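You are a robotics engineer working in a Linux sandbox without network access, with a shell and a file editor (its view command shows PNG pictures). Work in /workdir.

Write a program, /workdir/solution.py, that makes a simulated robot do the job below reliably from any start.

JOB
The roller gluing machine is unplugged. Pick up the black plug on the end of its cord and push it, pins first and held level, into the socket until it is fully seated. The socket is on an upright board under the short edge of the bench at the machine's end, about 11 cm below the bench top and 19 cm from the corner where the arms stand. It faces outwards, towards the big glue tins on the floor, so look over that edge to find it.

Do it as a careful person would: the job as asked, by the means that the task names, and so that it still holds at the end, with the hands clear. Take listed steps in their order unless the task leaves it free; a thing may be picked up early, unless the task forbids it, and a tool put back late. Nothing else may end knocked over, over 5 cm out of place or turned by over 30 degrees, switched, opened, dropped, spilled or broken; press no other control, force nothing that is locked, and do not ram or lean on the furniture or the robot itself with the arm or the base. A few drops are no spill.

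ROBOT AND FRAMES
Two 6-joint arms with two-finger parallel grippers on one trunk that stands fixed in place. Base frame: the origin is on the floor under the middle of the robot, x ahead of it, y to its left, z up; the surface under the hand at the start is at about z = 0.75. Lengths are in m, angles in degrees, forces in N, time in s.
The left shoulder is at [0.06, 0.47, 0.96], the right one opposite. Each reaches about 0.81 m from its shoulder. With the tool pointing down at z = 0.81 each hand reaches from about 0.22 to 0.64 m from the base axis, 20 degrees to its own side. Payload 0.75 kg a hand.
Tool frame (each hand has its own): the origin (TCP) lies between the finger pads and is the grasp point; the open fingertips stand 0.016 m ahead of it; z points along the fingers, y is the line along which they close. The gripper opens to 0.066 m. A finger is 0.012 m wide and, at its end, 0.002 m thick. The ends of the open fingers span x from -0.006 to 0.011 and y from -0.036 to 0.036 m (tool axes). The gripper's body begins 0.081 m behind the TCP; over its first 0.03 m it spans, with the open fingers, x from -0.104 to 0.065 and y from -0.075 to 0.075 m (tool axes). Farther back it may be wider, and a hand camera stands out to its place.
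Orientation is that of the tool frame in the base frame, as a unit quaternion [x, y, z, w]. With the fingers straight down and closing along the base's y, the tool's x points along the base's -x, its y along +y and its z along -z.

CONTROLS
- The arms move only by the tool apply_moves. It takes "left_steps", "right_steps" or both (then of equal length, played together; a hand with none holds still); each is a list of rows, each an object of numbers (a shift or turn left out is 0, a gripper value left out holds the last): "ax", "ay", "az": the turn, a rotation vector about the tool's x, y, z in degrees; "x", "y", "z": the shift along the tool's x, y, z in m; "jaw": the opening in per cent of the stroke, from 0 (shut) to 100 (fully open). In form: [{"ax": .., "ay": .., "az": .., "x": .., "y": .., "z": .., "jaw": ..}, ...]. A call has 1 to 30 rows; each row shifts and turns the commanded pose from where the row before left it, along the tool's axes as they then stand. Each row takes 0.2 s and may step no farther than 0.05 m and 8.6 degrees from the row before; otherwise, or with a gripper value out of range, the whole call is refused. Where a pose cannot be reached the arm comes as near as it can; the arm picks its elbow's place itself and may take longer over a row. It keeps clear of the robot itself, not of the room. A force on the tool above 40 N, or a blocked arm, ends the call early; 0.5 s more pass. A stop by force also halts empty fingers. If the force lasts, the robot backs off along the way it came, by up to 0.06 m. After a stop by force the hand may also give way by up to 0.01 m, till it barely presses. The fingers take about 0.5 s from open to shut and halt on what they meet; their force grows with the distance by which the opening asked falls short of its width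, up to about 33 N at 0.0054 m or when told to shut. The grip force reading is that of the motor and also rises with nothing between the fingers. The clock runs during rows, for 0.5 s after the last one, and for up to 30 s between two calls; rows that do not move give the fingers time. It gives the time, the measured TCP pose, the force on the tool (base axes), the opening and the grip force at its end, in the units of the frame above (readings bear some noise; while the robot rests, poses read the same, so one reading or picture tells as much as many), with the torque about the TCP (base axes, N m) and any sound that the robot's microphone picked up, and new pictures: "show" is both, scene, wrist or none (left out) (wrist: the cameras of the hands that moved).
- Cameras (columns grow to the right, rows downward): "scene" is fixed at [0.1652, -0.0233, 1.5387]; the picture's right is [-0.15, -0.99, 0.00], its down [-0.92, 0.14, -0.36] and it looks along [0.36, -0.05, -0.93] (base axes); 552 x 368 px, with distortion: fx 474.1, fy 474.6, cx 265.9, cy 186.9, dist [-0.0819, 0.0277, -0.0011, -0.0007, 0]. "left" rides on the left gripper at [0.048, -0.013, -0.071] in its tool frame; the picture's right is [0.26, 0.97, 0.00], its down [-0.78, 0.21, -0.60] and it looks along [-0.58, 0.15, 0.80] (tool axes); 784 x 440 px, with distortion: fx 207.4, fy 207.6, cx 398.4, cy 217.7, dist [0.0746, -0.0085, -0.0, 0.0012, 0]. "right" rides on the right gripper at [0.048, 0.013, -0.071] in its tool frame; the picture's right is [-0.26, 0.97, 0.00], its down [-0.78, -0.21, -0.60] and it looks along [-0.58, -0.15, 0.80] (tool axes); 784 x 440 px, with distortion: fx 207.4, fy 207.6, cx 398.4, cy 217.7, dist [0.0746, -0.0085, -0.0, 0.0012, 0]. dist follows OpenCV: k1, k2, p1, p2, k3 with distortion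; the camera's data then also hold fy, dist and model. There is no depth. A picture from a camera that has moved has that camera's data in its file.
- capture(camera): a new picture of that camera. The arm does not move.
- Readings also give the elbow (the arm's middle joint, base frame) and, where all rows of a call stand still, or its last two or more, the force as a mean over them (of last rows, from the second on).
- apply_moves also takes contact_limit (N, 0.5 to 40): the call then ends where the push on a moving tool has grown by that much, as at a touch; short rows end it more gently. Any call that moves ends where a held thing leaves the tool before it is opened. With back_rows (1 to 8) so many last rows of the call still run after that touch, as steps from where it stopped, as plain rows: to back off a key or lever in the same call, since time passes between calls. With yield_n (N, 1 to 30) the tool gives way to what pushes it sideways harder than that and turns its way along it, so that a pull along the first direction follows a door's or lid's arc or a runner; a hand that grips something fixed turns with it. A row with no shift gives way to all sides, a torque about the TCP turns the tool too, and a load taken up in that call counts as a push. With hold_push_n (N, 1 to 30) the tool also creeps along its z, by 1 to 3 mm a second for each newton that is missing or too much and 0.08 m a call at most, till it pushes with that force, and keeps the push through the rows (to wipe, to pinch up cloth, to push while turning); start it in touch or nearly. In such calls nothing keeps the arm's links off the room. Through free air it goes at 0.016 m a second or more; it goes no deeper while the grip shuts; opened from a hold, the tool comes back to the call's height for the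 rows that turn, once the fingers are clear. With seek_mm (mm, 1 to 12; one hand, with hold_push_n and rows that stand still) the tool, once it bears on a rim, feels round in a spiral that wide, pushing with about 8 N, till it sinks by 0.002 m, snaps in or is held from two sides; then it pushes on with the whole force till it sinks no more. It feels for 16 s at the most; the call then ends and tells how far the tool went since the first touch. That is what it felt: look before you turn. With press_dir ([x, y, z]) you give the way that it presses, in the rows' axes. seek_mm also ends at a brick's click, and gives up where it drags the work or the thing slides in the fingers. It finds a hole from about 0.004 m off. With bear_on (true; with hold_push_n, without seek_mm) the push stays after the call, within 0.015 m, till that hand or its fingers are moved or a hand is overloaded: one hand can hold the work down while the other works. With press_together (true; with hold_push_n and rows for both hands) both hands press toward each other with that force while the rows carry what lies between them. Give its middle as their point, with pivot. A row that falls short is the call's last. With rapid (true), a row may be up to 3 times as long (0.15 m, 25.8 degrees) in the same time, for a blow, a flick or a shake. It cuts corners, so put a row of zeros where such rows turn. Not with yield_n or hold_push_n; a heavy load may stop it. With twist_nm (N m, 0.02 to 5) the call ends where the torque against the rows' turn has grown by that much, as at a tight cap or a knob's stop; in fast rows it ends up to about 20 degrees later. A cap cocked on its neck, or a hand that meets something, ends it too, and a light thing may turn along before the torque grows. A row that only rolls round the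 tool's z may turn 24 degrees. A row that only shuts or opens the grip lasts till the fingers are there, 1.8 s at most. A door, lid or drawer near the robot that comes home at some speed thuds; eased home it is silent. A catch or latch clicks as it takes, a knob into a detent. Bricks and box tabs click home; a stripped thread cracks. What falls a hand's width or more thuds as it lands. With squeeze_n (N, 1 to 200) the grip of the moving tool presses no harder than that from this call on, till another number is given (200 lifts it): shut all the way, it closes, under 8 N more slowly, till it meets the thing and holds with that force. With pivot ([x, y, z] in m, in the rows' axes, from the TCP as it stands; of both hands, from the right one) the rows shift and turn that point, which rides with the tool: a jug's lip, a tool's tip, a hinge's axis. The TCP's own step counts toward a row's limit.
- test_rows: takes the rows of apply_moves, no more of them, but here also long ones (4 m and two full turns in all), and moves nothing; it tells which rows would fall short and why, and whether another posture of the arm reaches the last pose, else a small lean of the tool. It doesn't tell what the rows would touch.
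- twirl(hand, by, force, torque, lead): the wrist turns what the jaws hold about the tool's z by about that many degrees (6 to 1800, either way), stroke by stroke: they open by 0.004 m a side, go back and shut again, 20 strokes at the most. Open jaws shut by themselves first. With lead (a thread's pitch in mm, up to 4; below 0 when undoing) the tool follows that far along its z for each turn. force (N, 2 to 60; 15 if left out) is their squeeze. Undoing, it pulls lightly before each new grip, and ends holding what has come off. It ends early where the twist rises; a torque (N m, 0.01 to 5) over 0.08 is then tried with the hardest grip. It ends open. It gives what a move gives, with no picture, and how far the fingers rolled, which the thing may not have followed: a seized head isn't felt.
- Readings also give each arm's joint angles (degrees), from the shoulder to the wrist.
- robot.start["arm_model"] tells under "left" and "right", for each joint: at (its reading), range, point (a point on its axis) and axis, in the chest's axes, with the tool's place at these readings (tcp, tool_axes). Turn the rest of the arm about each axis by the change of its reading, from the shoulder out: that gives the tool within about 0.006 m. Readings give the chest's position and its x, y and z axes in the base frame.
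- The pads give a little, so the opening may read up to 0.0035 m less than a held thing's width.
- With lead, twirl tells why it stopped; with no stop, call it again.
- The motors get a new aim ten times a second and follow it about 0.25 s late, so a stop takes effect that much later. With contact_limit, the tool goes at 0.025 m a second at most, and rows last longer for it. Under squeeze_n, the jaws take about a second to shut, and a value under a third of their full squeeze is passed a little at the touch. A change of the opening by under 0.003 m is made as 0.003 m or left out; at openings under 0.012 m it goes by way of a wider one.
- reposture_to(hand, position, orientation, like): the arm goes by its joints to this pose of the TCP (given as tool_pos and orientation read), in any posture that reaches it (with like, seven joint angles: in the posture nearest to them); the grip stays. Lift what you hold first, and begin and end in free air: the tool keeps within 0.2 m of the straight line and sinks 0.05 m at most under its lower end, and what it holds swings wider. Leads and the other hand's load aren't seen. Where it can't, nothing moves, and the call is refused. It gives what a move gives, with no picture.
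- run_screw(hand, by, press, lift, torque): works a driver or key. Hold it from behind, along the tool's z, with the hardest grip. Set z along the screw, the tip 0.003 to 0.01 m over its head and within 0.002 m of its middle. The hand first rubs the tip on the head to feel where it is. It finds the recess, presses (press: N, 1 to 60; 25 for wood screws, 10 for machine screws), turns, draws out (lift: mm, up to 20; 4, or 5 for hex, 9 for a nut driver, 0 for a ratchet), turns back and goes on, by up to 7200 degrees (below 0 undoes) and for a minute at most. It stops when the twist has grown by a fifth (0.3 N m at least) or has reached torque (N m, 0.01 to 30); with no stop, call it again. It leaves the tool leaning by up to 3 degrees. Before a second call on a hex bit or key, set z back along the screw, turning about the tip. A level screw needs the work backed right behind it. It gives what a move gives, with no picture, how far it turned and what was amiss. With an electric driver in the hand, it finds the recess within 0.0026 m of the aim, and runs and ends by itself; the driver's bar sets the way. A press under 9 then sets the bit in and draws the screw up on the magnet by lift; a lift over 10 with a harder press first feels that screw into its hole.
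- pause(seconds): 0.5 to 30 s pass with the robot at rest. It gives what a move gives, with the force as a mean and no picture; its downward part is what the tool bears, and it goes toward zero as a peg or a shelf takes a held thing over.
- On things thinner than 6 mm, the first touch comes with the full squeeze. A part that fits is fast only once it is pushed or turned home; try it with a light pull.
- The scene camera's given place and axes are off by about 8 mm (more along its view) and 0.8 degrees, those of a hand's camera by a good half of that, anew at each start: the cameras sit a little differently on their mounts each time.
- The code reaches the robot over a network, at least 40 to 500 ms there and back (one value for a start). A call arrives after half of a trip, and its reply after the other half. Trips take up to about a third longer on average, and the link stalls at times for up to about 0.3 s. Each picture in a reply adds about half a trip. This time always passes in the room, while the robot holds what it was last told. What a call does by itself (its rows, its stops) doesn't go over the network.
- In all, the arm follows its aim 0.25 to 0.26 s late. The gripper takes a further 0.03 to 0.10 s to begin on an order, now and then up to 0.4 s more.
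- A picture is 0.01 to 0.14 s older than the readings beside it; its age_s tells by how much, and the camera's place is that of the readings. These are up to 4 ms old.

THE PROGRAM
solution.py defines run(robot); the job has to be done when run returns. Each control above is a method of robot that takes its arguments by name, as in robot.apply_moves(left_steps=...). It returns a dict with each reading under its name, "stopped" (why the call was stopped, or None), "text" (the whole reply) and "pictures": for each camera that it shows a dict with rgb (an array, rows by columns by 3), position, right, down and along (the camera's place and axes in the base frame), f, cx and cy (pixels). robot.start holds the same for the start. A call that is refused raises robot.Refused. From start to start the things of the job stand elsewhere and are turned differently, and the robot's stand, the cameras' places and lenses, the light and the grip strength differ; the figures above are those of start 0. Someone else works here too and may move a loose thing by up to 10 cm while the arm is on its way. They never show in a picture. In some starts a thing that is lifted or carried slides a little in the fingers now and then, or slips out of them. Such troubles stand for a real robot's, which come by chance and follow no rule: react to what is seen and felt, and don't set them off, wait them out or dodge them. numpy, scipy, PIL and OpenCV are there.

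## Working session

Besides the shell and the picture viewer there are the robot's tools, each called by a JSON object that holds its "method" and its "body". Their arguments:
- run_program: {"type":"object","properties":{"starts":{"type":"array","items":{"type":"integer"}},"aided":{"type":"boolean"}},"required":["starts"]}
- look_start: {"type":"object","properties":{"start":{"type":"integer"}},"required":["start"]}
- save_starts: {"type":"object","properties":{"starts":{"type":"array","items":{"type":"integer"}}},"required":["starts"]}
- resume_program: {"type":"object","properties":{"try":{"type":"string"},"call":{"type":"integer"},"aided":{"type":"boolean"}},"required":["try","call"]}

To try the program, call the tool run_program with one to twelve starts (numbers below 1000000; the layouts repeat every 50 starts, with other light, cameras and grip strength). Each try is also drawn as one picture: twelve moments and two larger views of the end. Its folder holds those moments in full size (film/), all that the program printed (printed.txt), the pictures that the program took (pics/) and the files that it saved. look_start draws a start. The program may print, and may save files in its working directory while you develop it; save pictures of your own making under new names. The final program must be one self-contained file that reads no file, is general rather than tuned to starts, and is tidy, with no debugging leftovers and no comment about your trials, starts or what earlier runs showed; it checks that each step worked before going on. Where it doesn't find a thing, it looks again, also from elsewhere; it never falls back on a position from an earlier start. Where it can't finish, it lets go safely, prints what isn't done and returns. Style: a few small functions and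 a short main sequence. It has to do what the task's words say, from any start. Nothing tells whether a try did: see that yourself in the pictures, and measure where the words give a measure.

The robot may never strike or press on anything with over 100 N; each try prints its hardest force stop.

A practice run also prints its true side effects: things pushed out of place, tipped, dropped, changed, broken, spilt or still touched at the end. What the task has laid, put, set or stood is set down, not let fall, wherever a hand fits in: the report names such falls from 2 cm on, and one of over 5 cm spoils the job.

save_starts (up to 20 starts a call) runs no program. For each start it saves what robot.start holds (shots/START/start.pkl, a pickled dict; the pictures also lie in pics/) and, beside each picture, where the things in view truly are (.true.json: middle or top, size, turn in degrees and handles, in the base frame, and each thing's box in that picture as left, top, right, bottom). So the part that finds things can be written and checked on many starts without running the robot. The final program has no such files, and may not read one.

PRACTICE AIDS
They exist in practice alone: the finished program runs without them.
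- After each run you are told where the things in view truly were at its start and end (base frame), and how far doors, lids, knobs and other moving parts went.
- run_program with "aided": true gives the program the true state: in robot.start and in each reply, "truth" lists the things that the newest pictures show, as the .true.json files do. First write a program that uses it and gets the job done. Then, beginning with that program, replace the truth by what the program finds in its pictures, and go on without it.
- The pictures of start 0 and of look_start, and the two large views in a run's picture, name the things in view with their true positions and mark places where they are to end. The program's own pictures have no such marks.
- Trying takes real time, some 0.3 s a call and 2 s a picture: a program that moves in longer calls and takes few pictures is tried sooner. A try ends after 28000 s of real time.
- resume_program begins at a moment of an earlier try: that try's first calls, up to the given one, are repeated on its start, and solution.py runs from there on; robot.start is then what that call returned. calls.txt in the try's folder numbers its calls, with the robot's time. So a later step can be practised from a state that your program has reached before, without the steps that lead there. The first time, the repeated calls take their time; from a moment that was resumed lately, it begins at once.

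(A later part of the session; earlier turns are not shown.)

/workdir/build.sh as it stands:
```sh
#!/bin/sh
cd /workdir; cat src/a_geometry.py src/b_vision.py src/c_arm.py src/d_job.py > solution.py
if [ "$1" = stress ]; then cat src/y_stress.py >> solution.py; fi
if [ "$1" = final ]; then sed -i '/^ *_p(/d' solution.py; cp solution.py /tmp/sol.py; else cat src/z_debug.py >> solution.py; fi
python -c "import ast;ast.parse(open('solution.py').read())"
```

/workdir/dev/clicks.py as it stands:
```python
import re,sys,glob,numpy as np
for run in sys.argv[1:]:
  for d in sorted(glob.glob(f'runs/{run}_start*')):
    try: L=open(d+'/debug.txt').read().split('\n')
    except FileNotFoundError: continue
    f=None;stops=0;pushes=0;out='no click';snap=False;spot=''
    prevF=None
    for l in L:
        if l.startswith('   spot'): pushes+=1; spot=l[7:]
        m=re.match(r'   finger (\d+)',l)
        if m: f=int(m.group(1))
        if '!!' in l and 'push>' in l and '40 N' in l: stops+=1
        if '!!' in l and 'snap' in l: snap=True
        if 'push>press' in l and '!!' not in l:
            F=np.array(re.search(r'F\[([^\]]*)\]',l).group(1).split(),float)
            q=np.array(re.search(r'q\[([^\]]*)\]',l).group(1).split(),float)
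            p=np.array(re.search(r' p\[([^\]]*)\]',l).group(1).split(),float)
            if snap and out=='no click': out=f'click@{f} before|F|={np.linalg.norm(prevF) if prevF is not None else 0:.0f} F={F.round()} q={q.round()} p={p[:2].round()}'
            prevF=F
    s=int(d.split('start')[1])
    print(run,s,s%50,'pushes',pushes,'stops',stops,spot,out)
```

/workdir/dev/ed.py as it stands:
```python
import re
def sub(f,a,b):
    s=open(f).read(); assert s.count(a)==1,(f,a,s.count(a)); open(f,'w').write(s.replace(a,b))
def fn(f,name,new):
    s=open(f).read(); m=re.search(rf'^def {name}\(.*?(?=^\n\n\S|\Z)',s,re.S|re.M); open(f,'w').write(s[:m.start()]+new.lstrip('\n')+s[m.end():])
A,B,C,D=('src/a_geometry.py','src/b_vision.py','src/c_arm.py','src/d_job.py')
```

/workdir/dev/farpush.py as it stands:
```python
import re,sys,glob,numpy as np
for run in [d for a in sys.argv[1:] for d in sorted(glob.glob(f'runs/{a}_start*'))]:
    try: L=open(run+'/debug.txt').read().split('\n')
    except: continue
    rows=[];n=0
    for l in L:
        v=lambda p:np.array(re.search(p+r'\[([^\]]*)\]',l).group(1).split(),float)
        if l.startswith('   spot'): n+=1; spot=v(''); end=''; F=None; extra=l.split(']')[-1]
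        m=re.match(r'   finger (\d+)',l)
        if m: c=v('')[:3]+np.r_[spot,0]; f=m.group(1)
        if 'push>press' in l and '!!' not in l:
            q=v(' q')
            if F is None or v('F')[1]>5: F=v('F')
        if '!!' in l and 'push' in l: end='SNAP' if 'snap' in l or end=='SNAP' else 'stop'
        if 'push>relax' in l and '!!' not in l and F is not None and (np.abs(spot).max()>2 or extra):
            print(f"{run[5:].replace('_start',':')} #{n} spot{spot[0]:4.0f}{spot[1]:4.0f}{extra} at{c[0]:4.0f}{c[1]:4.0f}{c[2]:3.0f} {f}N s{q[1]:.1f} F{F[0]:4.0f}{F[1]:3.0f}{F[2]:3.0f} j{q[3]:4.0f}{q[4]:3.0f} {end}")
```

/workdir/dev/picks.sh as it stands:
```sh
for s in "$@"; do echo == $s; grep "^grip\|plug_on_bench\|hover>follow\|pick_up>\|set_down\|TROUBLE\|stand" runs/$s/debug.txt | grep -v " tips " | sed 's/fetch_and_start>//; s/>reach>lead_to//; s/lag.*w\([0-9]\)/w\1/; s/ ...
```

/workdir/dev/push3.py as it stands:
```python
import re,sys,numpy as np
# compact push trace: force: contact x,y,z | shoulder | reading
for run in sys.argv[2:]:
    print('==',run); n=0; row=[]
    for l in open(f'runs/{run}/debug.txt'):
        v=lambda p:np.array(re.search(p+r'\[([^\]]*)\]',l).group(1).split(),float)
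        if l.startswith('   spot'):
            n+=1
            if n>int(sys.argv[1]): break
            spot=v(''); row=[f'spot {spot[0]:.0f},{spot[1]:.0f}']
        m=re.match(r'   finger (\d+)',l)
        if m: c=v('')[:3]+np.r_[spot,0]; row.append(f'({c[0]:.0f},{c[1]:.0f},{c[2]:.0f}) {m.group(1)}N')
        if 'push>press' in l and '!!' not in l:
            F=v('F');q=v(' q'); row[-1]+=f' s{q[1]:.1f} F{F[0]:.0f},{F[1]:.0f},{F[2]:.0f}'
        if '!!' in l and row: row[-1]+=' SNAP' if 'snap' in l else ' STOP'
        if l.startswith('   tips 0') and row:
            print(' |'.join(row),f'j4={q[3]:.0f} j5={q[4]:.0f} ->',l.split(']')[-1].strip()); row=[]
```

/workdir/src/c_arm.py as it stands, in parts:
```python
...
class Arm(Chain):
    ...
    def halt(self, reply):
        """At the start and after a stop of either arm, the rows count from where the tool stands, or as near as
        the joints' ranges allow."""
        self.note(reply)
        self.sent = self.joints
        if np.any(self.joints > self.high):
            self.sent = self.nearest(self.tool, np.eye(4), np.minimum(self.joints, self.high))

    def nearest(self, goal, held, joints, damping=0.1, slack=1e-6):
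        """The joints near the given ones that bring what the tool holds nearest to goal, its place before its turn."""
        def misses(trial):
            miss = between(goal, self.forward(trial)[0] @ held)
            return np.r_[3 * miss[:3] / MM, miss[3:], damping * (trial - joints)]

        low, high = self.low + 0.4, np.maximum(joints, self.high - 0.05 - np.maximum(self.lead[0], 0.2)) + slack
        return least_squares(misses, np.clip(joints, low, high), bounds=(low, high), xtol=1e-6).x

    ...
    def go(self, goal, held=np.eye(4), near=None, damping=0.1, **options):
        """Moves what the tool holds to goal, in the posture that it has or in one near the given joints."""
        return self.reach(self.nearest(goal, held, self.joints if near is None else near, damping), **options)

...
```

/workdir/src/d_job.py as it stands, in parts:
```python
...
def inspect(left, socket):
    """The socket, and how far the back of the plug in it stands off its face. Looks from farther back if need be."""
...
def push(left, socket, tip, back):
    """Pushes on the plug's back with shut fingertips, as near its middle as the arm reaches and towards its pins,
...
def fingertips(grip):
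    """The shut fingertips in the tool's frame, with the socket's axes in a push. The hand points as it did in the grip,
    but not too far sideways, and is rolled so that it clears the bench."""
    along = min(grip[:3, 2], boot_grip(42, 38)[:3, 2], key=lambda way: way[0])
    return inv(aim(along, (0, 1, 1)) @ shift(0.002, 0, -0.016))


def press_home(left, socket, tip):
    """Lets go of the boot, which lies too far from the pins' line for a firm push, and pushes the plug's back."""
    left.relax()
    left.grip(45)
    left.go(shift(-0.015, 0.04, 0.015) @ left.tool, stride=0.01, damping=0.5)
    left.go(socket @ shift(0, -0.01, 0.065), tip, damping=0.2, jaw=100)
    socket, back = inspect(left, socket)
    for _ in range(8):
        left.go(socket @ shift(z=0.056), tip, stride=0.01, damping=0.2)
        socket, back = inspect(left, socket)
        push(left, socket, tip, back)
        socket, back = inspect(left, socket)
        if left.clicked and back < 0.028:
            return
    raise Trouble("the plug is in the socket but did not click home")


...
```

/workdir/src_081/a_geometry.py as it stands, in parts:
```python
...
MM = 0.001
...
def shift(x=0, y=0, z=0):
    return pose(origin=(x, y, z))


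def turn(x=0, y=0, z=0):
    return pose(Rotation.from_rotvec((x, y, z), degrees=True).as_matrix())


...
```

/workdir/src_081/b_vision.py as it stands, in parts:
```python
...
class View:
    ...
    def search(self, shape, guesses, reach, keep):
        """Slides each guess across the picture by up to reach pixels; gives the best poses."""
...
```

```bash
cd /workdir && r=$(ls runs | tail -1); python dev/push3.py 8 $r | cut -c1-420; grep "finger" runs/$r/debug.txt | sed 's/^[^]]*\]//; s/  */ /g' | head -12
```

```text
== 086_start809
 [0. 0. 0.] [ 0.5 0.7 -2.2 -0.1]
 [0. 0. 0.] [ 0.5 0.7 -2.2 -0.1]
 [ 0.8 0.3 -1.2] [ 0.5 0.7 -2.2 -0.1]
 [ 2.8 0.8 -3. ] [ 0.5 0.7 -2.2 -0.1]
 [ 5.5 1.5 -5.5] [ 0.5 0.7 -2.2 -0.1]
 [ 7.4 2. -7.3] [ 0.5 0.7 -2.2 -0.1]
 [ 8.8 2.3 -8.1] [ 0.5 0.7 -2.2 -0.1]
 [ 8.6 2.3 -8.5] [ 0.5 0.7 -2.2 -0.1]Traceback (most recent call last):
  File "/workdir/dev/push3.py", line 17, in <module>
    print(' |'.join(row),f'j4={q[3]:.0f} j5={q[4]:.0f} ->',l.split(']')[-1].strip()); row=[]
                               ^
NameError: name 'q' is not defined
```

```bash
cd /workdir && sed -i "s/'push>press' in l/('push>press' in l or 'bear_on>press' in l)/; s/'push>relax' in l/('push>relax' in l or 'bear_on>relax' in l)/" dev/push3.py dev/farpush.py dev/clicks.py; grep -n "press" dev/clicks.py | cut -c1-200
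```

```text
14:        if ('push>press' in l or 'bear_on>press' in l) and '!!' not in l:
```

{"method": "resume_program", "body": {"try": "081_start809", "call": 94}}

```text
start 809: the program ran to its end; ended at 251 s after 63 calls; force stops 0; side effects: none; picture: runs/087_start809/film.png
truly, at the start (base frame, m): roller gluing machine plug middle [0.523, -0.136, 0.771], turned -85.0 degrees; socket middle [0.53, -0.052, 0.64], turned -180.0 degrees; wooden mallet middle [0.794, -0.366, 0.804], turned 151.0 degrees; white work tray middle [0.665, -0.435, 0.765], turned 90.0 degrees; tangle of rubber bands middle [0.715, -0.17, 0.769], turned 105.0 degrees; tangle of rubber bands middle [0.737, -0.254, 0.769], turned 105.0 degrees; tangle of rubber bands middle [0.759, -0.335, 0.769], turned 105.0 degrees; rubber band tin middle [0.766, -0.245, 0.769], turned 105.0 degrees; tangle of rubber bands middle [0.773, -0.155, 0.769], turned 105.0 degrees; tangle of rubber bands middle [0.795, -0.237, 0.769], turned 105.0 degrees; roller gluing machine cord middle [0.634, -0.053, 0.658]
truly, at the end (base frame, m): roller gluing machine plug middle [0.53, -0.038, 0.64], turned 1.0 degrees; socket middle [0.53, -0.052, 0.64], turned -180.0 degrees; roller gluing machine cord middle [0.66, -0.026, 0.685]; tangle of rubber bands middle [0.715, -0.17, 0.769], turned 105.0 degrees; tangle of rubber bands middle [0.773, -0.155, 0.769], turned 105.0 degrees; rubber band tin middle [0.766, -0.245, 0.769], turned 105.0 degrees; wooden mallet middle [0.794, -0.366, 0.804], turned 151.0 degrees; white work tray middle [0.665, -0.435, 0.765], turned 90.0 degrees; batch card middle [0.652, -0.62, 0.759], turned 99.0 degrees; glued block of batch cards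 middle [0.648, -0.625, 0.755], turned 92.0 degrees; tangle of rubber bands middle [0.759, -0.335, 0.769], turned 105.0 degrees
False 27.0
False 27.1
False 27.1
True 24.0
```

{"method": "resume_program", "body": {"try": "081_start809", "call": 94}}

```text
start 809: the program ran to its end; ended at 254 s after 64 calls; force stops 1, the hardest at 40 N; side effects: none; picture: runs/088_start809/film.png
truly, at the start (base frame, m): roller gluing machine plug middle [0.523, -0.136, 0.771], turned -85.0 degrees; socket middle [0.53, -0.052, 0.64], turned -180.0 degrees; wooden mallet middle [0.794, -0.366, 0.804], turned 151.0 degrees; white work tray middle [0.665, -0.435, 0.765], turned 90.0 degrees; tangle of rubber bands middle [0.715, -0.17, 0.769], turned 105.0 degrees; tangle of rubber bands middle [0.737, -0.254, 0.769], turned 105.0 degrees; tangle of rubber bands middle [0.759, -0.335, 0.769], turned 105.0 degrees; rubber band tin middle [0.766, -0.245, 0.769], turned 105.0 degrees; tangle of rubber bands middle [0.773, -0.155, 0.769], turned 105.0 degrees; tangle of rubber bands middle [0.795, -0.237, 0.769], turned 105.0 degrees; roller gluing machine cord middle [0.634, -0.053, 0.658]
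truly, at the end (base frame, m): roller gluing machine plug middle [0.53, -0.038, 0.64], turned 2.0 degrees; socket middle [0.53, -0.052, 0.64], turned -180.0 degrees; roller gluing machine cord middle [0.66, -0.026, 0.685]; tangle of rubber bands middle [0.715, -0.17, 0.769], turned 105.0 degrees; tangle of rubber bands middle [0.773, -0.155, 0.769], turned 105.0 degrees; rubber band tin middle [0.766, -0.245, 0.769], turned 105.0 degrees; wooden mallet middle [0.794, -0.366, 0.804], turned 151.0 degrees; white work tray middle [0.665, -0.435, 0.765], turned 90.0 degrees; batch card middle [0.652, -0.62, 0.759], turned 99.0 degrees; glued block of batch cards middle [0.648, -0.625, 0.755], turned 92.0 degrees; tangle of rubber bands middle [0.759, -0.335, 0.769], turned 105.0 degrees
False 28.4
False 27.9
False 27.7
True 24.9
```

```bash
cd /workdir && python dev/push3.py 8 $(ls runs | tail -3) | cut -c1-420
```

```text
== 086_start809
spot -4,-8 |(-4,-11,31) 6N s69.9 F-11,5,9 |(-8,-10,26) 12N s70.0 F-12,11,14 |(-8,-9,26) 17N s70.2 F-15,15,16 |(-9,-8,25) 20N s70.2 F-16,19,19 |(-9,-8,25) 22N s70.4 F-14,22,18 |(-8,-8,24) 24N s70.5 F-13,26,17 |(-8,-8,24) 26N s70.5 F-10,24,16 |(-8,-8,23) 28N SNAP s70.5 F-8,25,15 j4=30 j5=4 -> 
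== 087_start809
spot -4,-8 |(-4,-11,31) 6N s69.9 F-9,4,8 |(-9,-10,26) 12N s70.0 F-12,11,14 |(-8,-8,26) 17N s70.2 F-12,14,14 |(-9,-8,26) 20N s70.3 F-17,20,20 |(-9,-7,25) 22N s70.3 F-16,24,18 |(-8,-8,25) 24N s70.3 F-11,26,17 |(-8,-7,25) 26N s70.3 F-8,27,14 |(-9,-7,25) 28N s70.4 F-10,30,16 |(-8,-7,25) 30N STOP s70.4 F-9,30,15 j4=25 j5=4 -> 
spot -4,-9 |(-8,-10,31) 6N s69.4 F-12,6,11 |(-16,-10,22) 12N j4=26 j5=4 -> 
spot -4,-7 |(-7,-6,33) 6N s69.5 F1,-1,-1 |(-14,-6,25) 12N j4=63 j5=7 -> 
spot -4,-8 |(-9,-5,33) 6N s69.7 F-4,4,10 |(-11,-5,29) 12N s69.8 F-3,11,15 |(-9,-5,30) 17N s70.1 F-3,13,14 |(-9,-5,28) 20N s70.2 F-4,19,19 |(-9,-5,28) 22N s70.4 F-4,20,15 |(-7,-6,26) 24N s70.5 F-4,22,17 |(-7,-6,25) 26N SNAP s70.5 F-1,23,14 j4=76 j5=6 -> 
== 088_start809
spot -4,-8 |(-7,-10,32) 6N s69.8 F-7,6,8 |(-8,-10,29) 12N s69.8 F-14,11,13 |(-9,-9,30) 17N s70.2 F-11,16,14 |(-12,-5,28) 20N s70.3 F-18,26,18 |(-12,-5,29) 22N s70.4 F-13,27,18 |(-12,-5,29) 24N s70.4 F-10,29,18 |(-12,-5,29) 26N STOP s70.4 F-8,32,18 j4=22 j5=5 -> 
spot -4,-9 |(-5,-12,30) 6N s69.6 F-10,8,10 |(-12,-10,27) 12N s69.9 F-9,7,9 |(-26,-8,12) 17N j4=26 j5=4 -> 
spot -4,-7 |(-6,-6,33) 6N s69.4 F-3,2,5 |(-14,-7,26) 12N s69.5 F-3,10,11 |(-13,-5,28) 17N s69.7 F-5,13,12 |(-13,-5,26) 20N s69.8 F-9,19,18 |(-14,-5,25) 22N s69.9 F-9,24,16 |(-14,-5,24) 24N j4=50 j5=5 -> 
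spot -4,-7 |(-9,-4,34) 6N s69.7 F-5,2,9 |(-14,-5,27) 12N s69.8 F-4,12,15 |(-11,-4,29) 17N s70.1 F-6,15,17 |(-10,-5,27) 20N s70.1 F-7,22,21 |(-9,-5,27) 22N s70.3 F-6,22,15 |(-10,-5,25) 24N SNAP s70.3 F-2,21,13 j4=64 j5=6 -> 
```

```bash
cd /workdir && for r in 087_start809 088_start809; do grep "go>reach>lead_to left\|finger 6\|spot\|!!" runs/$r/debug.txt | sed 's/reach>lead_to//; s/{.*//; s/ left//; s/ w[0-9.]* / /; s/  */ /g; s/ d \[.*//; s/\[0. 0. 0.\]//' | tail -19 | cut -c1-170; done
```

```text
 c32 go> p[512.3 20.2 641.1] q[ 43.3 69.3 67.7 71.6 5.1 -110.8] lag[ 0.1 0.6 1.2 36.1 -1.3 -35.5] F[-5.1 3.2 12.4] 
 spot [-4. -7.]
 c35 push>go> p[503.2 -3.9 649.9] q[ 45.9 69.5 65.6 55.6 4. -92.4] lag[ 0.4 0.4 0.7 24. -1.9 -23.9] F[-5.6 2.8 11.3] 
 c36 push>go> p[503.8 -4.7 651.3] q[ 46. 69.5 65.4 49.7 4. -86.5] lag[ 0.3 -2.3 1.1 29.8 -1.9 -29.8] F[ 1.3 -0.2 -7.3] 
 c37 push>go> p[505.5 -4.6 652.7] q[ 45.9 69.4 65.3 51. 4. -88.2] lag[ 0.1 -2.2 1.2 28.5 -1.8 -28.1] F[-1. -1.6 -7.9] 
 c38 push>go> p[505.6 -4.6 652.7] q[ 45.9 69.4 65.2 50. 4. -87.1] lag[ 0.1 -2.3 1.3 29.5 -1.9 -29.2] F[-0.5 -1.5 -6.6] 
 c39 push>go> p[505.6 -4.6 652.7] q[ 45.9 69.4 65.2 50. 4. -87.1] lag[ 0.1 -2.3 1.3 29.5 -1.9 -29.2] F[-0.8 -1.7 -7.2] 
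 finger 6 [-2.7 1.5 33.3 4.7 -2.2 0.8]  [ 0.7 0.8 -2.3 0.7]
 c42 push>go> p[490.5 11.3 662.8] q[ 44.5 64.9 70.5 46.2 10.2 -84.8] lag[ 0. -2.2 1.8 6.3 -1.7 -6.2] F[ 9. -7.8 -16.8] 
 c45 go> p[508.5 18.8 640.2] q[ 43.2 69.3 68.8 92.9 6.3 -131.9] lag[ 0.2 0.6 0.7 21.3 -0.9 -20.9] F[-5.3 4.3 12.8] 
 spot [-4. -7.5]
 c48 push>go> p[502.8 -6.6 652.8] q[ 46.1 69.3 65.9 68.7 3.6 -105.6] lag[ 0.5 0.6 0.4 23.3 -1.7 -23.1] F[-4.1 2.8 11.9] 
 c49 push>go> p[503.4 -7. 653.3] q[ 46.2 69.3 65.8 64.9 3.2 -101.7] lag[ 0.3 0.6 0.5 27.1 -1.3 -27. ] F[-4.4 3.7 13.5] 
 c50 push>go> p[503.4 -6.9 653. ] q[ 46.2 69.4 65.8 64.7 3.1 -101.7] lag[ 0.3 0.6 0.4 27.3 -1.3 -27. ] F[-4.5 4.8 13.2] 
 c51 push>go> p[504. -7.5 653.8] q[ 46.2 69.4 65.5 61.1 3.2 -98.1] lag[ 0.3 0.6 0.6 30.9 -1.4 -30.6] F[-5.8 2.7 13.6] 
 c52 push>go> p[504. -7.7 653.6] q[ 46.2 69.4 65.4 57.4 3.3 -94.2] lag[ 0.3 0.5 1.1 34.7 -1.4 -34.5] F[-4. 2.4 6. ] 
 finger 6 [-4.7 2.8 33.4 4.5 -2.4 0.6]  [ 0.6 0.8 -2.2 0.5]
 !! 59 push>bear_on>press>drive None snap []
 c61 push>go> p[503.8 6.1 669.3] q[ 43.9 65.7 68.5 53.6 9.3 -92.5] lag[ -0. -2.4 2.2 10.1 -1.6 -10. ] F[ 7.5 -6.7 -16.3] 
 c30 go> p[512.8 15.7 644.2] q[ 43.6 69.4 67. 68.3 5.2 -107.9] lag[ -0.1 0.6 1.1 32.4 -1.3 -32.1] F[-4.7 2.7 13.4] 
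 spot [-4. -6.9]
 c33 push>go> p[503.6 -4.3 650.1] q[ 46. 69.6 65.1 45.1 4.4 -82.3] lag[ 0.3 0.4 0.9 23. -2.3 -23.2] F[-5.9 2.5 10.5] 
 c34 push>go> p[504.1 -7.1 652.7] q[ 46.2 69.6 64.6 40.6 4.5 -78.1] lag[ 0.1 -2.4 1.6 27.5 -2.5 -27.4] F[ 0.4 -1.5 -8.6] 
 c35 push>go> p[506.4 -5.1 653.5] q[ 45.9 69.4 64.6 39.4 4.8 -77.2] lag[ 0. -2.5 1.7 28.7 -2.7 -28.3] F[ 1. -1.1 -8.9] 
 c36 push>go> p[506.4 -5.1 653.6] q[ 45.9 69.4 64.7 40.7 4.6 -78.4] lag[ 0. -2.4 1.5 27.4 -2.5 -27. ] F[ 0.9 -2. -8.6] 
 c37 push>go> p[506.5 -5.1 653.6] q[ 45.9 69.4 64.7 40.7 4.6 -78.4] lag[ 0. -2.4 1.6 27.5 -2.5 -27.1] F[ 1.3 -2.1 -8.7] 
 finger 6 [-2.4 0.6 33.4 4.6 -2.2 0.7]  [ 0.5 0.8 -2.4 0.7]
 c44 push>go> p[496.3 9.5 667.3] q[ 44.7 64.9 69.3 36.7 9.9 -74.9] lag[ 0.1 -2.3 2. 4.2 -2.2 -4.1] F[ 10.7 -8.8 -15.1] 
 c47 go> p[510.1 20.2 640.2] q[ 43. 69.3 68.2 81.4 6.5 -120.7] lag[ 0.1 0.6 1.2 28.9 -1.1 -28.8] F[-4.2 3.3 13.4] 
 spot [-4. -7.2]
 c50 push>go> p[502.4 -4.8 651.1] q[ 46. 69.3 65.8 56.1 3.9 -93.1] lag[ 0.4 0.6 0.7 30.4 -1.8 -30. ] F[-3.8 2.3 11.5] 
 c51 push>go> p[502.5 -4.9 651.2] q[ 46.1 69.3 65.8 57.5 3.7 -94.3] lag[ 0.3 0.6 0.6 29. -1.6 -28.8] F[-4.1 2.9 10.2] 
 c52 push>go> p[502.8 -5.3 651.6] q[ 46. 69.4 65.7 56.4 3.8 -93.3] lag[ 0.4 0.6 0.6 30.1 -1.8 -29.8] F[-5.7 3.8 11.7] 
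 c53 push>go> p[502.8 -5.3 651.6] q[ 46. 69.4 65.7 56.4 3.8 -93.3] lag[ 0.4 0.6 0.6 30.1 -1.8 -29.8] F[-5.1 2.9 11.1] 
 c54 push>go> p[502.8 -5.3 651.6] q[ 46. 69.4 65.7 56.4 3.8 -93.3] lag[ 0.4 0.6 0.6 30.1 -1.8 -29.8] F[-5.5 3. 11.4] 
 finger 6 [-5.4 3.5 34.3 4.9 -2.2 1. ]  [ 0.6 0.8 -2.4 0.6]
 !! 60 push>bear_on>press>drive None snap []
 c62 push>go> p[500.6 5.3 669.6] q[ 44.4 65.4 68.3 44.4 9.8 -82.8] lag[ 0. -2.3 2.1 6.5 -2.2 -6.4] F[ 10.1 -7.9 -16.7] 
```

```bash
cd /workdir && cat > dev/halts.py <<'E'
import re,sys,glob,numpy as np
np.set_printoptions(precision=1,suppress=True,linewidth=200)
v=lambda p,l:np.array(re.search(p+r'\[([^\]]*)\]',l).group(1).split(),float)
for run in [d for a in sys.argv[1:] for d in sorted(glob.glob(f'runs/{a}_start*'))]:
    try: L=open(run+'/debug.txt').read().split('\n')
    except: continue
    for i,l in enumerate(L):
        if '!!' in l and not l.rstrip().endswith('snap []') and 'thud' not in l:
            nxt=[m for m in L[i+1:] if ' left p[' in m]
            if nxt and v(' q',nxt[0])[1]>70:
                up=[m for m in nxt if v('lag',m)[1]<-1.2 and v(' q',m)[1]<68.5]
                print(run[5:], 'reach' if 'out of' in l else 'force', nxt[0].split()[1][-22:], v(' q',nxt[0])[[1,3,4]],'corr',v('lag',nxt[0]), '| later', up and v('lag',up[0])-[-0.3,-2.3,0.85,0,0,0])
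                if 'out of' in l: print('     ',l[l.index('['):][:170])
                break
E
python dev/halts.py 064 066 067 068 069 070 081 083 085 087 088
```

```text
064_start359 force press_home>push>press [ 70.5 -46.8  -5.3] corr [0. 0. 0. 0. 0. 0.] | later [-0.2  0.4 -0.   1.4 -0.4 -1.2]
064_start409 force press_home>push>press [ 70.4 129.8   8. ] corr [0. 0. 0. 0. 0. 0.] | later [ 0.1  0.7 -0.8 -1.1 -0.2  1. ]
066_start309 force press_home>push>press [70.7 36.8 13. ] corr [0. 0. 0. 0. 0. 0.] | later [ 0.   0.6 -0.8 -1.4  0.2  1.3]
066_start359 force press_home>push>press [70.8 50.7 11.6] corr [0. 0. 0. 0. 0. 0.] | later [ 0.1  0.5 -0.6 -1.5  0.2  1.3]
066_start459 force press_home>push>press [70.6 25.  12.1] corr [0. 0. 0. 0. 0. 0.] | later [-0.1  0.7 -0.8  0.9  0.3 -1.2]
067_start359 force press_home>push>press [ 70.3 -28.2  -3.5] corr [ 0.2 -0.3 -0.2 -0.   1.7  0.2] | later [ 0.3  0.2 -0.6  2.1  1.4 -2.1]
067_start409 force press_home>push>press [70.4 -5.5 -2.9] corr [ 0.  -0.4 -0.1  0.   1.6 -0. ] | later [ 0.2  0.2 -0.8  1.8  1.4 -1.5]
068_start309 force press_home>push>press [70.3 11.5  1.3] corr [ 0.1 -0.3  0.8  0.  -0.8  0. ] | later [ 0.   0.   0.3 -6.7 -0.9  6.3]
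069_start459 force press_home>push>press [ 70.3 -40.3  -4.3] corr [ 0.4 -0.3 -0.2  0.   2.   0.3] | later [ 0.3  0.  -0.2  0.3  1.5 -0. ]
070_start609 force press_home>push>press [ 70.2 -29.7  -1.5] corr [ 0.1 -0.2  0.1  0.   0.6  0. ] | later [ 0.1  0.2 -0.   3.6  0.2 -3.3]
081_start809 force press_home>push>press [70.3 11.1  2.7] corr [ 0.1 -0.3  0.9  0.1 -1.3 -0. ] | later [ 0.   0.3  0.3 -2.3 -1.1  2.6]
083_start809 force push>press [70.8 39.8 13. ] corr [ 1.1 -0.8  3.   2.2 -6.  -1.6] | later [ 1.  -1.4  4.6  2.3 -6.4 -2.1]
085_start809 force push>spy>press [70.4 18.7  3.9] corr [ 0.2 -0.4  1.5  0.2 -2.3 -0.1] | later [ 0.3  0.1  1.  -1.6 -2.1  2. ]
087_start809 force push>bear_on>press [70.4 24.9  4.5] corr [ 0.3 -0.4  1.3  0.4 -2.3 -0.2] | later [ 0.4  0.1  1.  -0.2 -2.2  0.6]
088_start809 force push>bear_on>press [70.4 22.5  5.3] corr [ 0.3 -0.4  1.7  0.4 -3.  -0.2] | later [ 0.4  0.   1.4  0.5 -2.6 -0.3]
```

```bash
cd /workdir && python - <<'E'
exec(open('dev/ed.py').read())
sub(C,'''the rows count from where the tool stands, or as near as
        the joints' ranges allow."""''','''the rows count from where the tool stands, or, turned
        the same, from as near as the joints' ranges allow."""''')
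sub(C,'self.nearest(self.tool, np.eye(4), np.minimum(self.joints, self.high))','self.nearest(self.tool, np.eye(4), np.minimum(self.joints, self.high), 0.01, place=0.1)')
sub(C,'''damping=0.1, slack=1e-6):
        """The joints near the given ones that bring what the tool holds nearest to goal, its place before its turn."""''','''damping=0.1, slack=1e-6, place=3):
        """The joints near the given ones that bring what the tool holds nearest to goal.
        A millimetre off its place counts as so many degrees off its turn."""''')
sub(C,'np.r_[3 * miss[:3] / MM,','np.r_[place * miss[:3] / MM,')
sub(D,'left.go(socket @ shift(z=0.056), tip, stride=0.01, damping=0.2)','left.go(socket @ shift(z=0.056), tip, stride=0.01, damping=0.01)')
E
cat > /tmp/body.py <<'E'
    left.sent = left.joints + np.array([-0.3, -2.2, 0.8, 3.2, -0.6, -3.4])
    tip = fingertips(grip)
    for _ in range(4):
        left.go(socket @ shift(z=0.056), tip, stride=0.01, damping=0.01)
        socket, back = inspect(left, socket)
        push(left, socket, tip, back)
        socket, back = inspect(left, socket)
        print(left.clicked, round(back * 1000, 1))
        if left.clicked: break
E
./build.sh
```

```text
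(no output)
```

{"method": "run_program", "body": {"starts": [809,859,909,459,609,829]}}

```text
start 809: the program ran to its end; ended at 261 s after 149 calls; force stops 0; side effects: none; picture: runs/089_start809/film.png
truly, at the start (base frame, m): roller gluing machine plug middle [0.523, -0.136, 0.771], turned -85.0 degrees; socket middle [0.53, -0.052, 0.64], turned -180.0 degrees; wooden mallet middle [0.794, -0.366, 0.804], turned 151.0 degrees; white work tray middle [0.665, -0.435, 0.765], turned 90.0 degrees; tangle of rubber bands middle [0.715, -0.17, 0.769], turned 105.0 degrees; tangle of rubber bands middle [0.737, -0.254, 0.769], turned 105.0 degrees; tangle of rubber bands middle [0.759, -0.335, 0.769], turned 105.0 degrees; rubber band tin middle [0.766, -0.245, 0.769], turned 105.0 degrees; tangle of rubber bands middle [0.773, -0.155, 0.769], turned 105.0 degrees; tangle of rubber bands middle [0.795, -0.237, 0.769], turned 105.0 degrees; roller gluing machine cord middle [0.634, -0.053, 0.658]
truly, at the end (base frame, m): roller gluing machine plug middle [0.53, -0.037, 0.64], turned 1.0 degrees; socket middle [0.53, -0.052, 0.64], turned -180.0 degrees; roller gluing machine cord middle [0.663, -0.026, 0.685]; tangle of rubber bands middle [0.715, -0.17, 0.769], turned 105.0 degrees; tangle of rubber bands middle [0.773, -0.155, 0.769], turned 105.0 degrees; white work tray middle [0.665, -0.435, 0.765], turned 90.0 degrees; rubber band tin middle [0.766, -0.245, 0.769], turned 105.0 degrees; wooden mallet middle [0.794, -0.366, 0.804], turned 151.0 degrees; batch card middle [0.652, -0.62, 0.759], turned 99.0 degrees; glued block of batch cards middle [0.648, -0.625, 0.755], turned 92.0 degrees
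Once more: the plug left the right hand.
The plug is seated in the socket.

start 859: the program ran to its end; ended at 183 s after 105 calls; force stops 1, the hardest at 40 N; side effects: none; picture: runs/089_start859/film.png
truly, at the start (base frame, m): roller gluing machine plug middle [0.523, -0.136, 0.771], turned -85.0 degrees; socket middle [0.53, -0.052, 0.64], turned -180.0 degrees; wooden mallet middle [0.794, -0.366, 0.804], turned 151.0 degrees
truly, at the end (base frame, m): roller gluing machine plug middle [0.53, -0.038, 0.64], turned 1.0 degrees; socket middle [0.53, -0.052, 0.64], turned -180.0 degrees; roller gluing machine cord middle [0.663, -0.029, 0.69]; tangle of rubber bands middle [0.715, -0.17, 0.769], turned 105.0 degrees; tangle of rubber bands middle [0.773, -0.155, 0.769], turned 105.0 degrees; white work tray middle [0.665, -0.435, 0.765], turned 90.0 degrees; tangle of rubber bands middle [0.737, -0.254, 0.769], turned 105.0 degrees; rubber band tin middle [0.766, -0.245, 0.769], turned 105.0 degrees; wooden mallet middle [0.794, -0.366, 0.804], turned 151.0 degrees; batch card middle [0.652, -0.62, 0.759], turned 99.0 degrees; glued block of batch cards middle [0.648, -0.625, 0.755], turned 92.0 degrees; tangle of rubber bands middle [0.795, -0.237, 0.769], turned 105.0 degrees
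The plug is seated in the socket.

start 909: the program ran to its end; ended at 305 s after 233 calls; force stops 0; side effects: none; picture: runs/089_start909/film.png
truly, at the start (base frame, m): roller gluing machine plug middle [0.523, -0.136, 0.771], turned -85.0 degrees; socket middle [0.53, -0.052, 0.64], turned -180.0 degrees; wooden mallet middle [0.794, -0.366, 0.804], turned 151.0 degrees; white work tray middle [0.665, -0.435, 0.765], turned 90.0 degrees; tangle of rubber bands middle [0.715, -0.17, 0.769], turned 105.0 degrees; tangle of rubber bands middle [0.737, -0.254, 0.769], turned 105.0 degrees
truly, at the end (base frame, m): roller gluing machine plug middle [0.53, -0.038, 0.64], turned 1.0 degrees; socket middle [0.53, -0.052, 0.64], turned -180.0 degrees; roller gluing machine cord middle [0.669, -0.026, 0.672]; tangle of rubber bands middle [0.715, -0.17, 0.769], turned 105.0 degrees; tangle of rubber bands middle [0.773, -0.155, 0.769], turned 105.0 degrees; white work tray middle [0.665, -0.435, 0.765], turned 90.0 degrees; rubber band tin middle [0.766, -0.245, 0.769], turned 105.0 degrees; wooden mallet middle [0.794, -0.366, 0.804], turned 151.0 degrees; batch card middle [0.652, -0.62, 0.759], turned 99.0 degrees; glued block of batch cards middle [0.648, -0.625, 0.755], turned 92.0 degrees
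The plug is seated in the socket.

start 459: the program ran to its end; ended at 154 s after 100 calls; force stops 0; side effects: none; picture: runs/089_start459/film.png
truly, at the start (base frame, m): roller gluing machine plug middle [0.523, -0.136, 0.771], turned -85.0 degrees; socket middle [0.53, -0.052, 0.64], turned -180.0 degrees; wooden mallet middle [0.794, -0.366, 0.804], turned 151.0 degrees; white work tray middle [0.665, -0.435, 0.765], turned 90.0 degrees; tangle of rubber bands middle [0.737, -0.254, 0.769], turned 105.0 degrees; tangle of rubber bands middle [0.759, -0.335, 0.769], turned 105.0 degrees; tangle of rubber bands middle [0.715, -0.17, 0.769], turned 105.0 degrees; rubber band tin middle [0.766, -0.245, 0.769], turned 105.0 degrees; glue pot lid middle [0.82, -0.459, 0.834], turned 90.0 degrees; batch card middle [0.652, -0.62, 0.759], turned 99.0 degrees; glued block of batch cards middle [0.648, -0.625, 0.755], turned 92.0 degrees
truly, at the end (base frame, m): roller gluing machine plug middle [0.53, -0.038, 0.64], turned 1.0 degrees; socket middle [0.53, -0.052, 0.64], turned -180.0 degrees; roller gluing machine cord middle [0.663, -0.027, 0.687]; white work tray middle [0.665, -0.435, 0.765], turned 90.0 degrees; rubber band tin middle [0.766, -0.245, 0.769], turned 105.0 degrees; wooden mallet middle [0.794, -0.366, 0.804], turned 151.0 degrees; batch card middle [0.652, -0.62, 0.759], turned 99.0 degrees; glued block of batch cards middle [0.648, -0.625, 0.755], turned 92.0 degrees
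The plug is seated in the socket.

start 609: the program ran to its end; ended at 155 s after 99 calls; force stops 0; side effects: none; picture: runs/089_start609/film.png
truly, at the start (base frame, m): roller gluing machine plug middle [0.523, -0.135, 0.771], turned -85.0 degrees; socket middle [0.53, -0.052, 0.64], turned -180.0 degrees; wooden mallet middle [0.795, -0.366, 0.804], turned 151.0 degrees; tangle of rubber bands middle [0.715, -0.17, 0.769], turned 105.0 degrees
truly, at the end (base frame, m): roller gluing machine plug middle [0.53, -0.038, 0.64], turned 1.0 degrees; socket middle [0.53, -0.052, 0.64], turned -180.0 degrees; roller gluing machine cord middle [0.661, -0.031, 0.697]; tangle of rubber bands middle [0.715, -0.17, 0.769], turned 105.0 degrees; white work tray middle [0.665, -0.435, 0.765], turned 90.0 degrees; rubber band tin middle [0.766, -0.244, 0.769], turned 105.0 degrees; wooden mallet middle [0.795, -0.366, 0.804], turned 151.0 degrees; batch card middle [0.652, -0.62, 0.759], turned 99.0 degrees; glued block of batch cards middle [0.648, -0.625, 0.755], turned 92.0 degrees
The plug is seated in the socket.

start 829: the program ran to its end; ended at 308 s after 195 calls; force stops 0; side effects: none; picture: runs/089_start829/film.png
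truly, at the start (base frame, m): roller gluing machine plug middle [0.557, -0.243, 0.771], turned 115.0 degrees; socket middle [0.53, -0.052, 0.64], turned -180.0 degrees; wooden mallet middle [0.794, -0.366, 0.804], turned 151.0 degrees; white work tray middle [0.665, -0.435, 0.765], turned 90.0 degrees; tangle of rubber bands middle [0.737, -0.254, 0.769], turned 105.0 degrees; tangle of rubber bands middle [0.715, -0.17, 0.769], turned 105.0 degrees; tangle of rubber bands middle [0.759, -0.335, 0.769], turned 105.0 degrees
truly, at the end (base frame, m): roller gluing machine plug middle [0.53, -0.034, 0.64], turned -1.0 degrees; socket middle [0.53, -0.052, 0.64], turned -180.0 degrees; white work tray middle [0.665, -0.435, 0.765], turned 90.0 degrees; wooden mallet middle [0.794, -0.366, 0.804], turned 151.0 degrees; batch card middle [0.652, -0.62, 0.759], turned 99.0 degrees; glued block of batch cards middle [0.648, -0.625, 0.755], turned 92.0 degrees
The plug is not seated: the plug is in the socket but did not click home.
```

```bash
cd /workdir && python dev/farpush.py 089
```

```text
089:459 #1 spot  -4  -6 at   2 -14 30 30N s69.7 F   1 23 16 j 103  3 
089:459 #2 spot  -4  -9 at  -1 -14 28 24N s69.9 F   4 28  5 j 114  5 SNAP
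089:609 #1 spot  -4  -6 at   1 -13 30 22N s70.3 F   5 27  4 j 110  5 SNAP
089:809 #1 spot  -4  -6 at   7 -15 34 22N s69.9 F   2 28 16 j 106  5 
089:809 #2 spot  -4  -8 at  -2 -14 28 24N s69.7 F   3 30 10 j 119  4 SNAP
089:829 #1 spot  -3  -4 at   2 -13 30 20N s69.2 F   1 24 13 j -46 -4 
089:829 #2 spot  -3  -5 at   2 -13 29 22N s69.1 F  -2 28 15 j -44 -4 
089:829 #3 spot  -3  -5 at   4 -13 28 26N s69.6 F  -2 32  7 j -37 -5 
089:829 #4 spot  -4  -5 at   4 -14 28 26N s69.4 F  -3 29 14 j -43 -4 
089:829 #5 spot  -3  -5 at   3 -13 28 22N s69.2 F  -1 26 14 j -43 -4 
089:829 #6 spot  -4  -5 at   2 -14 28 30N s69.2 F  -1 31 13 j -41 -4 
089:829 #7 spot  -4  -6 at   2 -14 27 24N s69.3 F  -3 24 14 j -41 -4 
089:829 #8 spot  -4  -6 at   4 -16 26 26N s69.2 F  -2 34 12 j -42 -4 
089:859 #1 spot  -4  -5 at  -3  -9 31 20N s69.7 F  -0 36 14 j 128  5 stop
089:859 #2 spot  -4  -8 at  -4 -11 28 28N s69.9 F   3 28  9 j 120  4 SNAP
089:909 #1 spot  -4  -6 at   3 -14 31 30N s70.0 F   1 23 16 j -74 -2 
089:909 #2 spot  -4  -9 at  -2  -9 35 30N s70.4 F   0 26 17 j -50 -4 
089:909 #3 spot  -4 -10 at  -2 -10 31 30N s70.5 F  -0 27 18 j -60 -5 
089:909 #4 spot  -4 -10 at  -9  -7 32 30N s70.3 F   2  9  2 j -64 -4 
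089:909 #5 spot  -4 -10 at  -0 -11 31 30N s70.6 F   2 23 13 j -60 -4 
089:909 #6 spot  -4  -9 at   0 -12 29 30N s70.5 F   0 24 18 j -66 -4 
089:909 #7 spot  -4  -9 at   3 -15 28 28N s70.5 F   2 26 14 j -66 -4 SNAP
```

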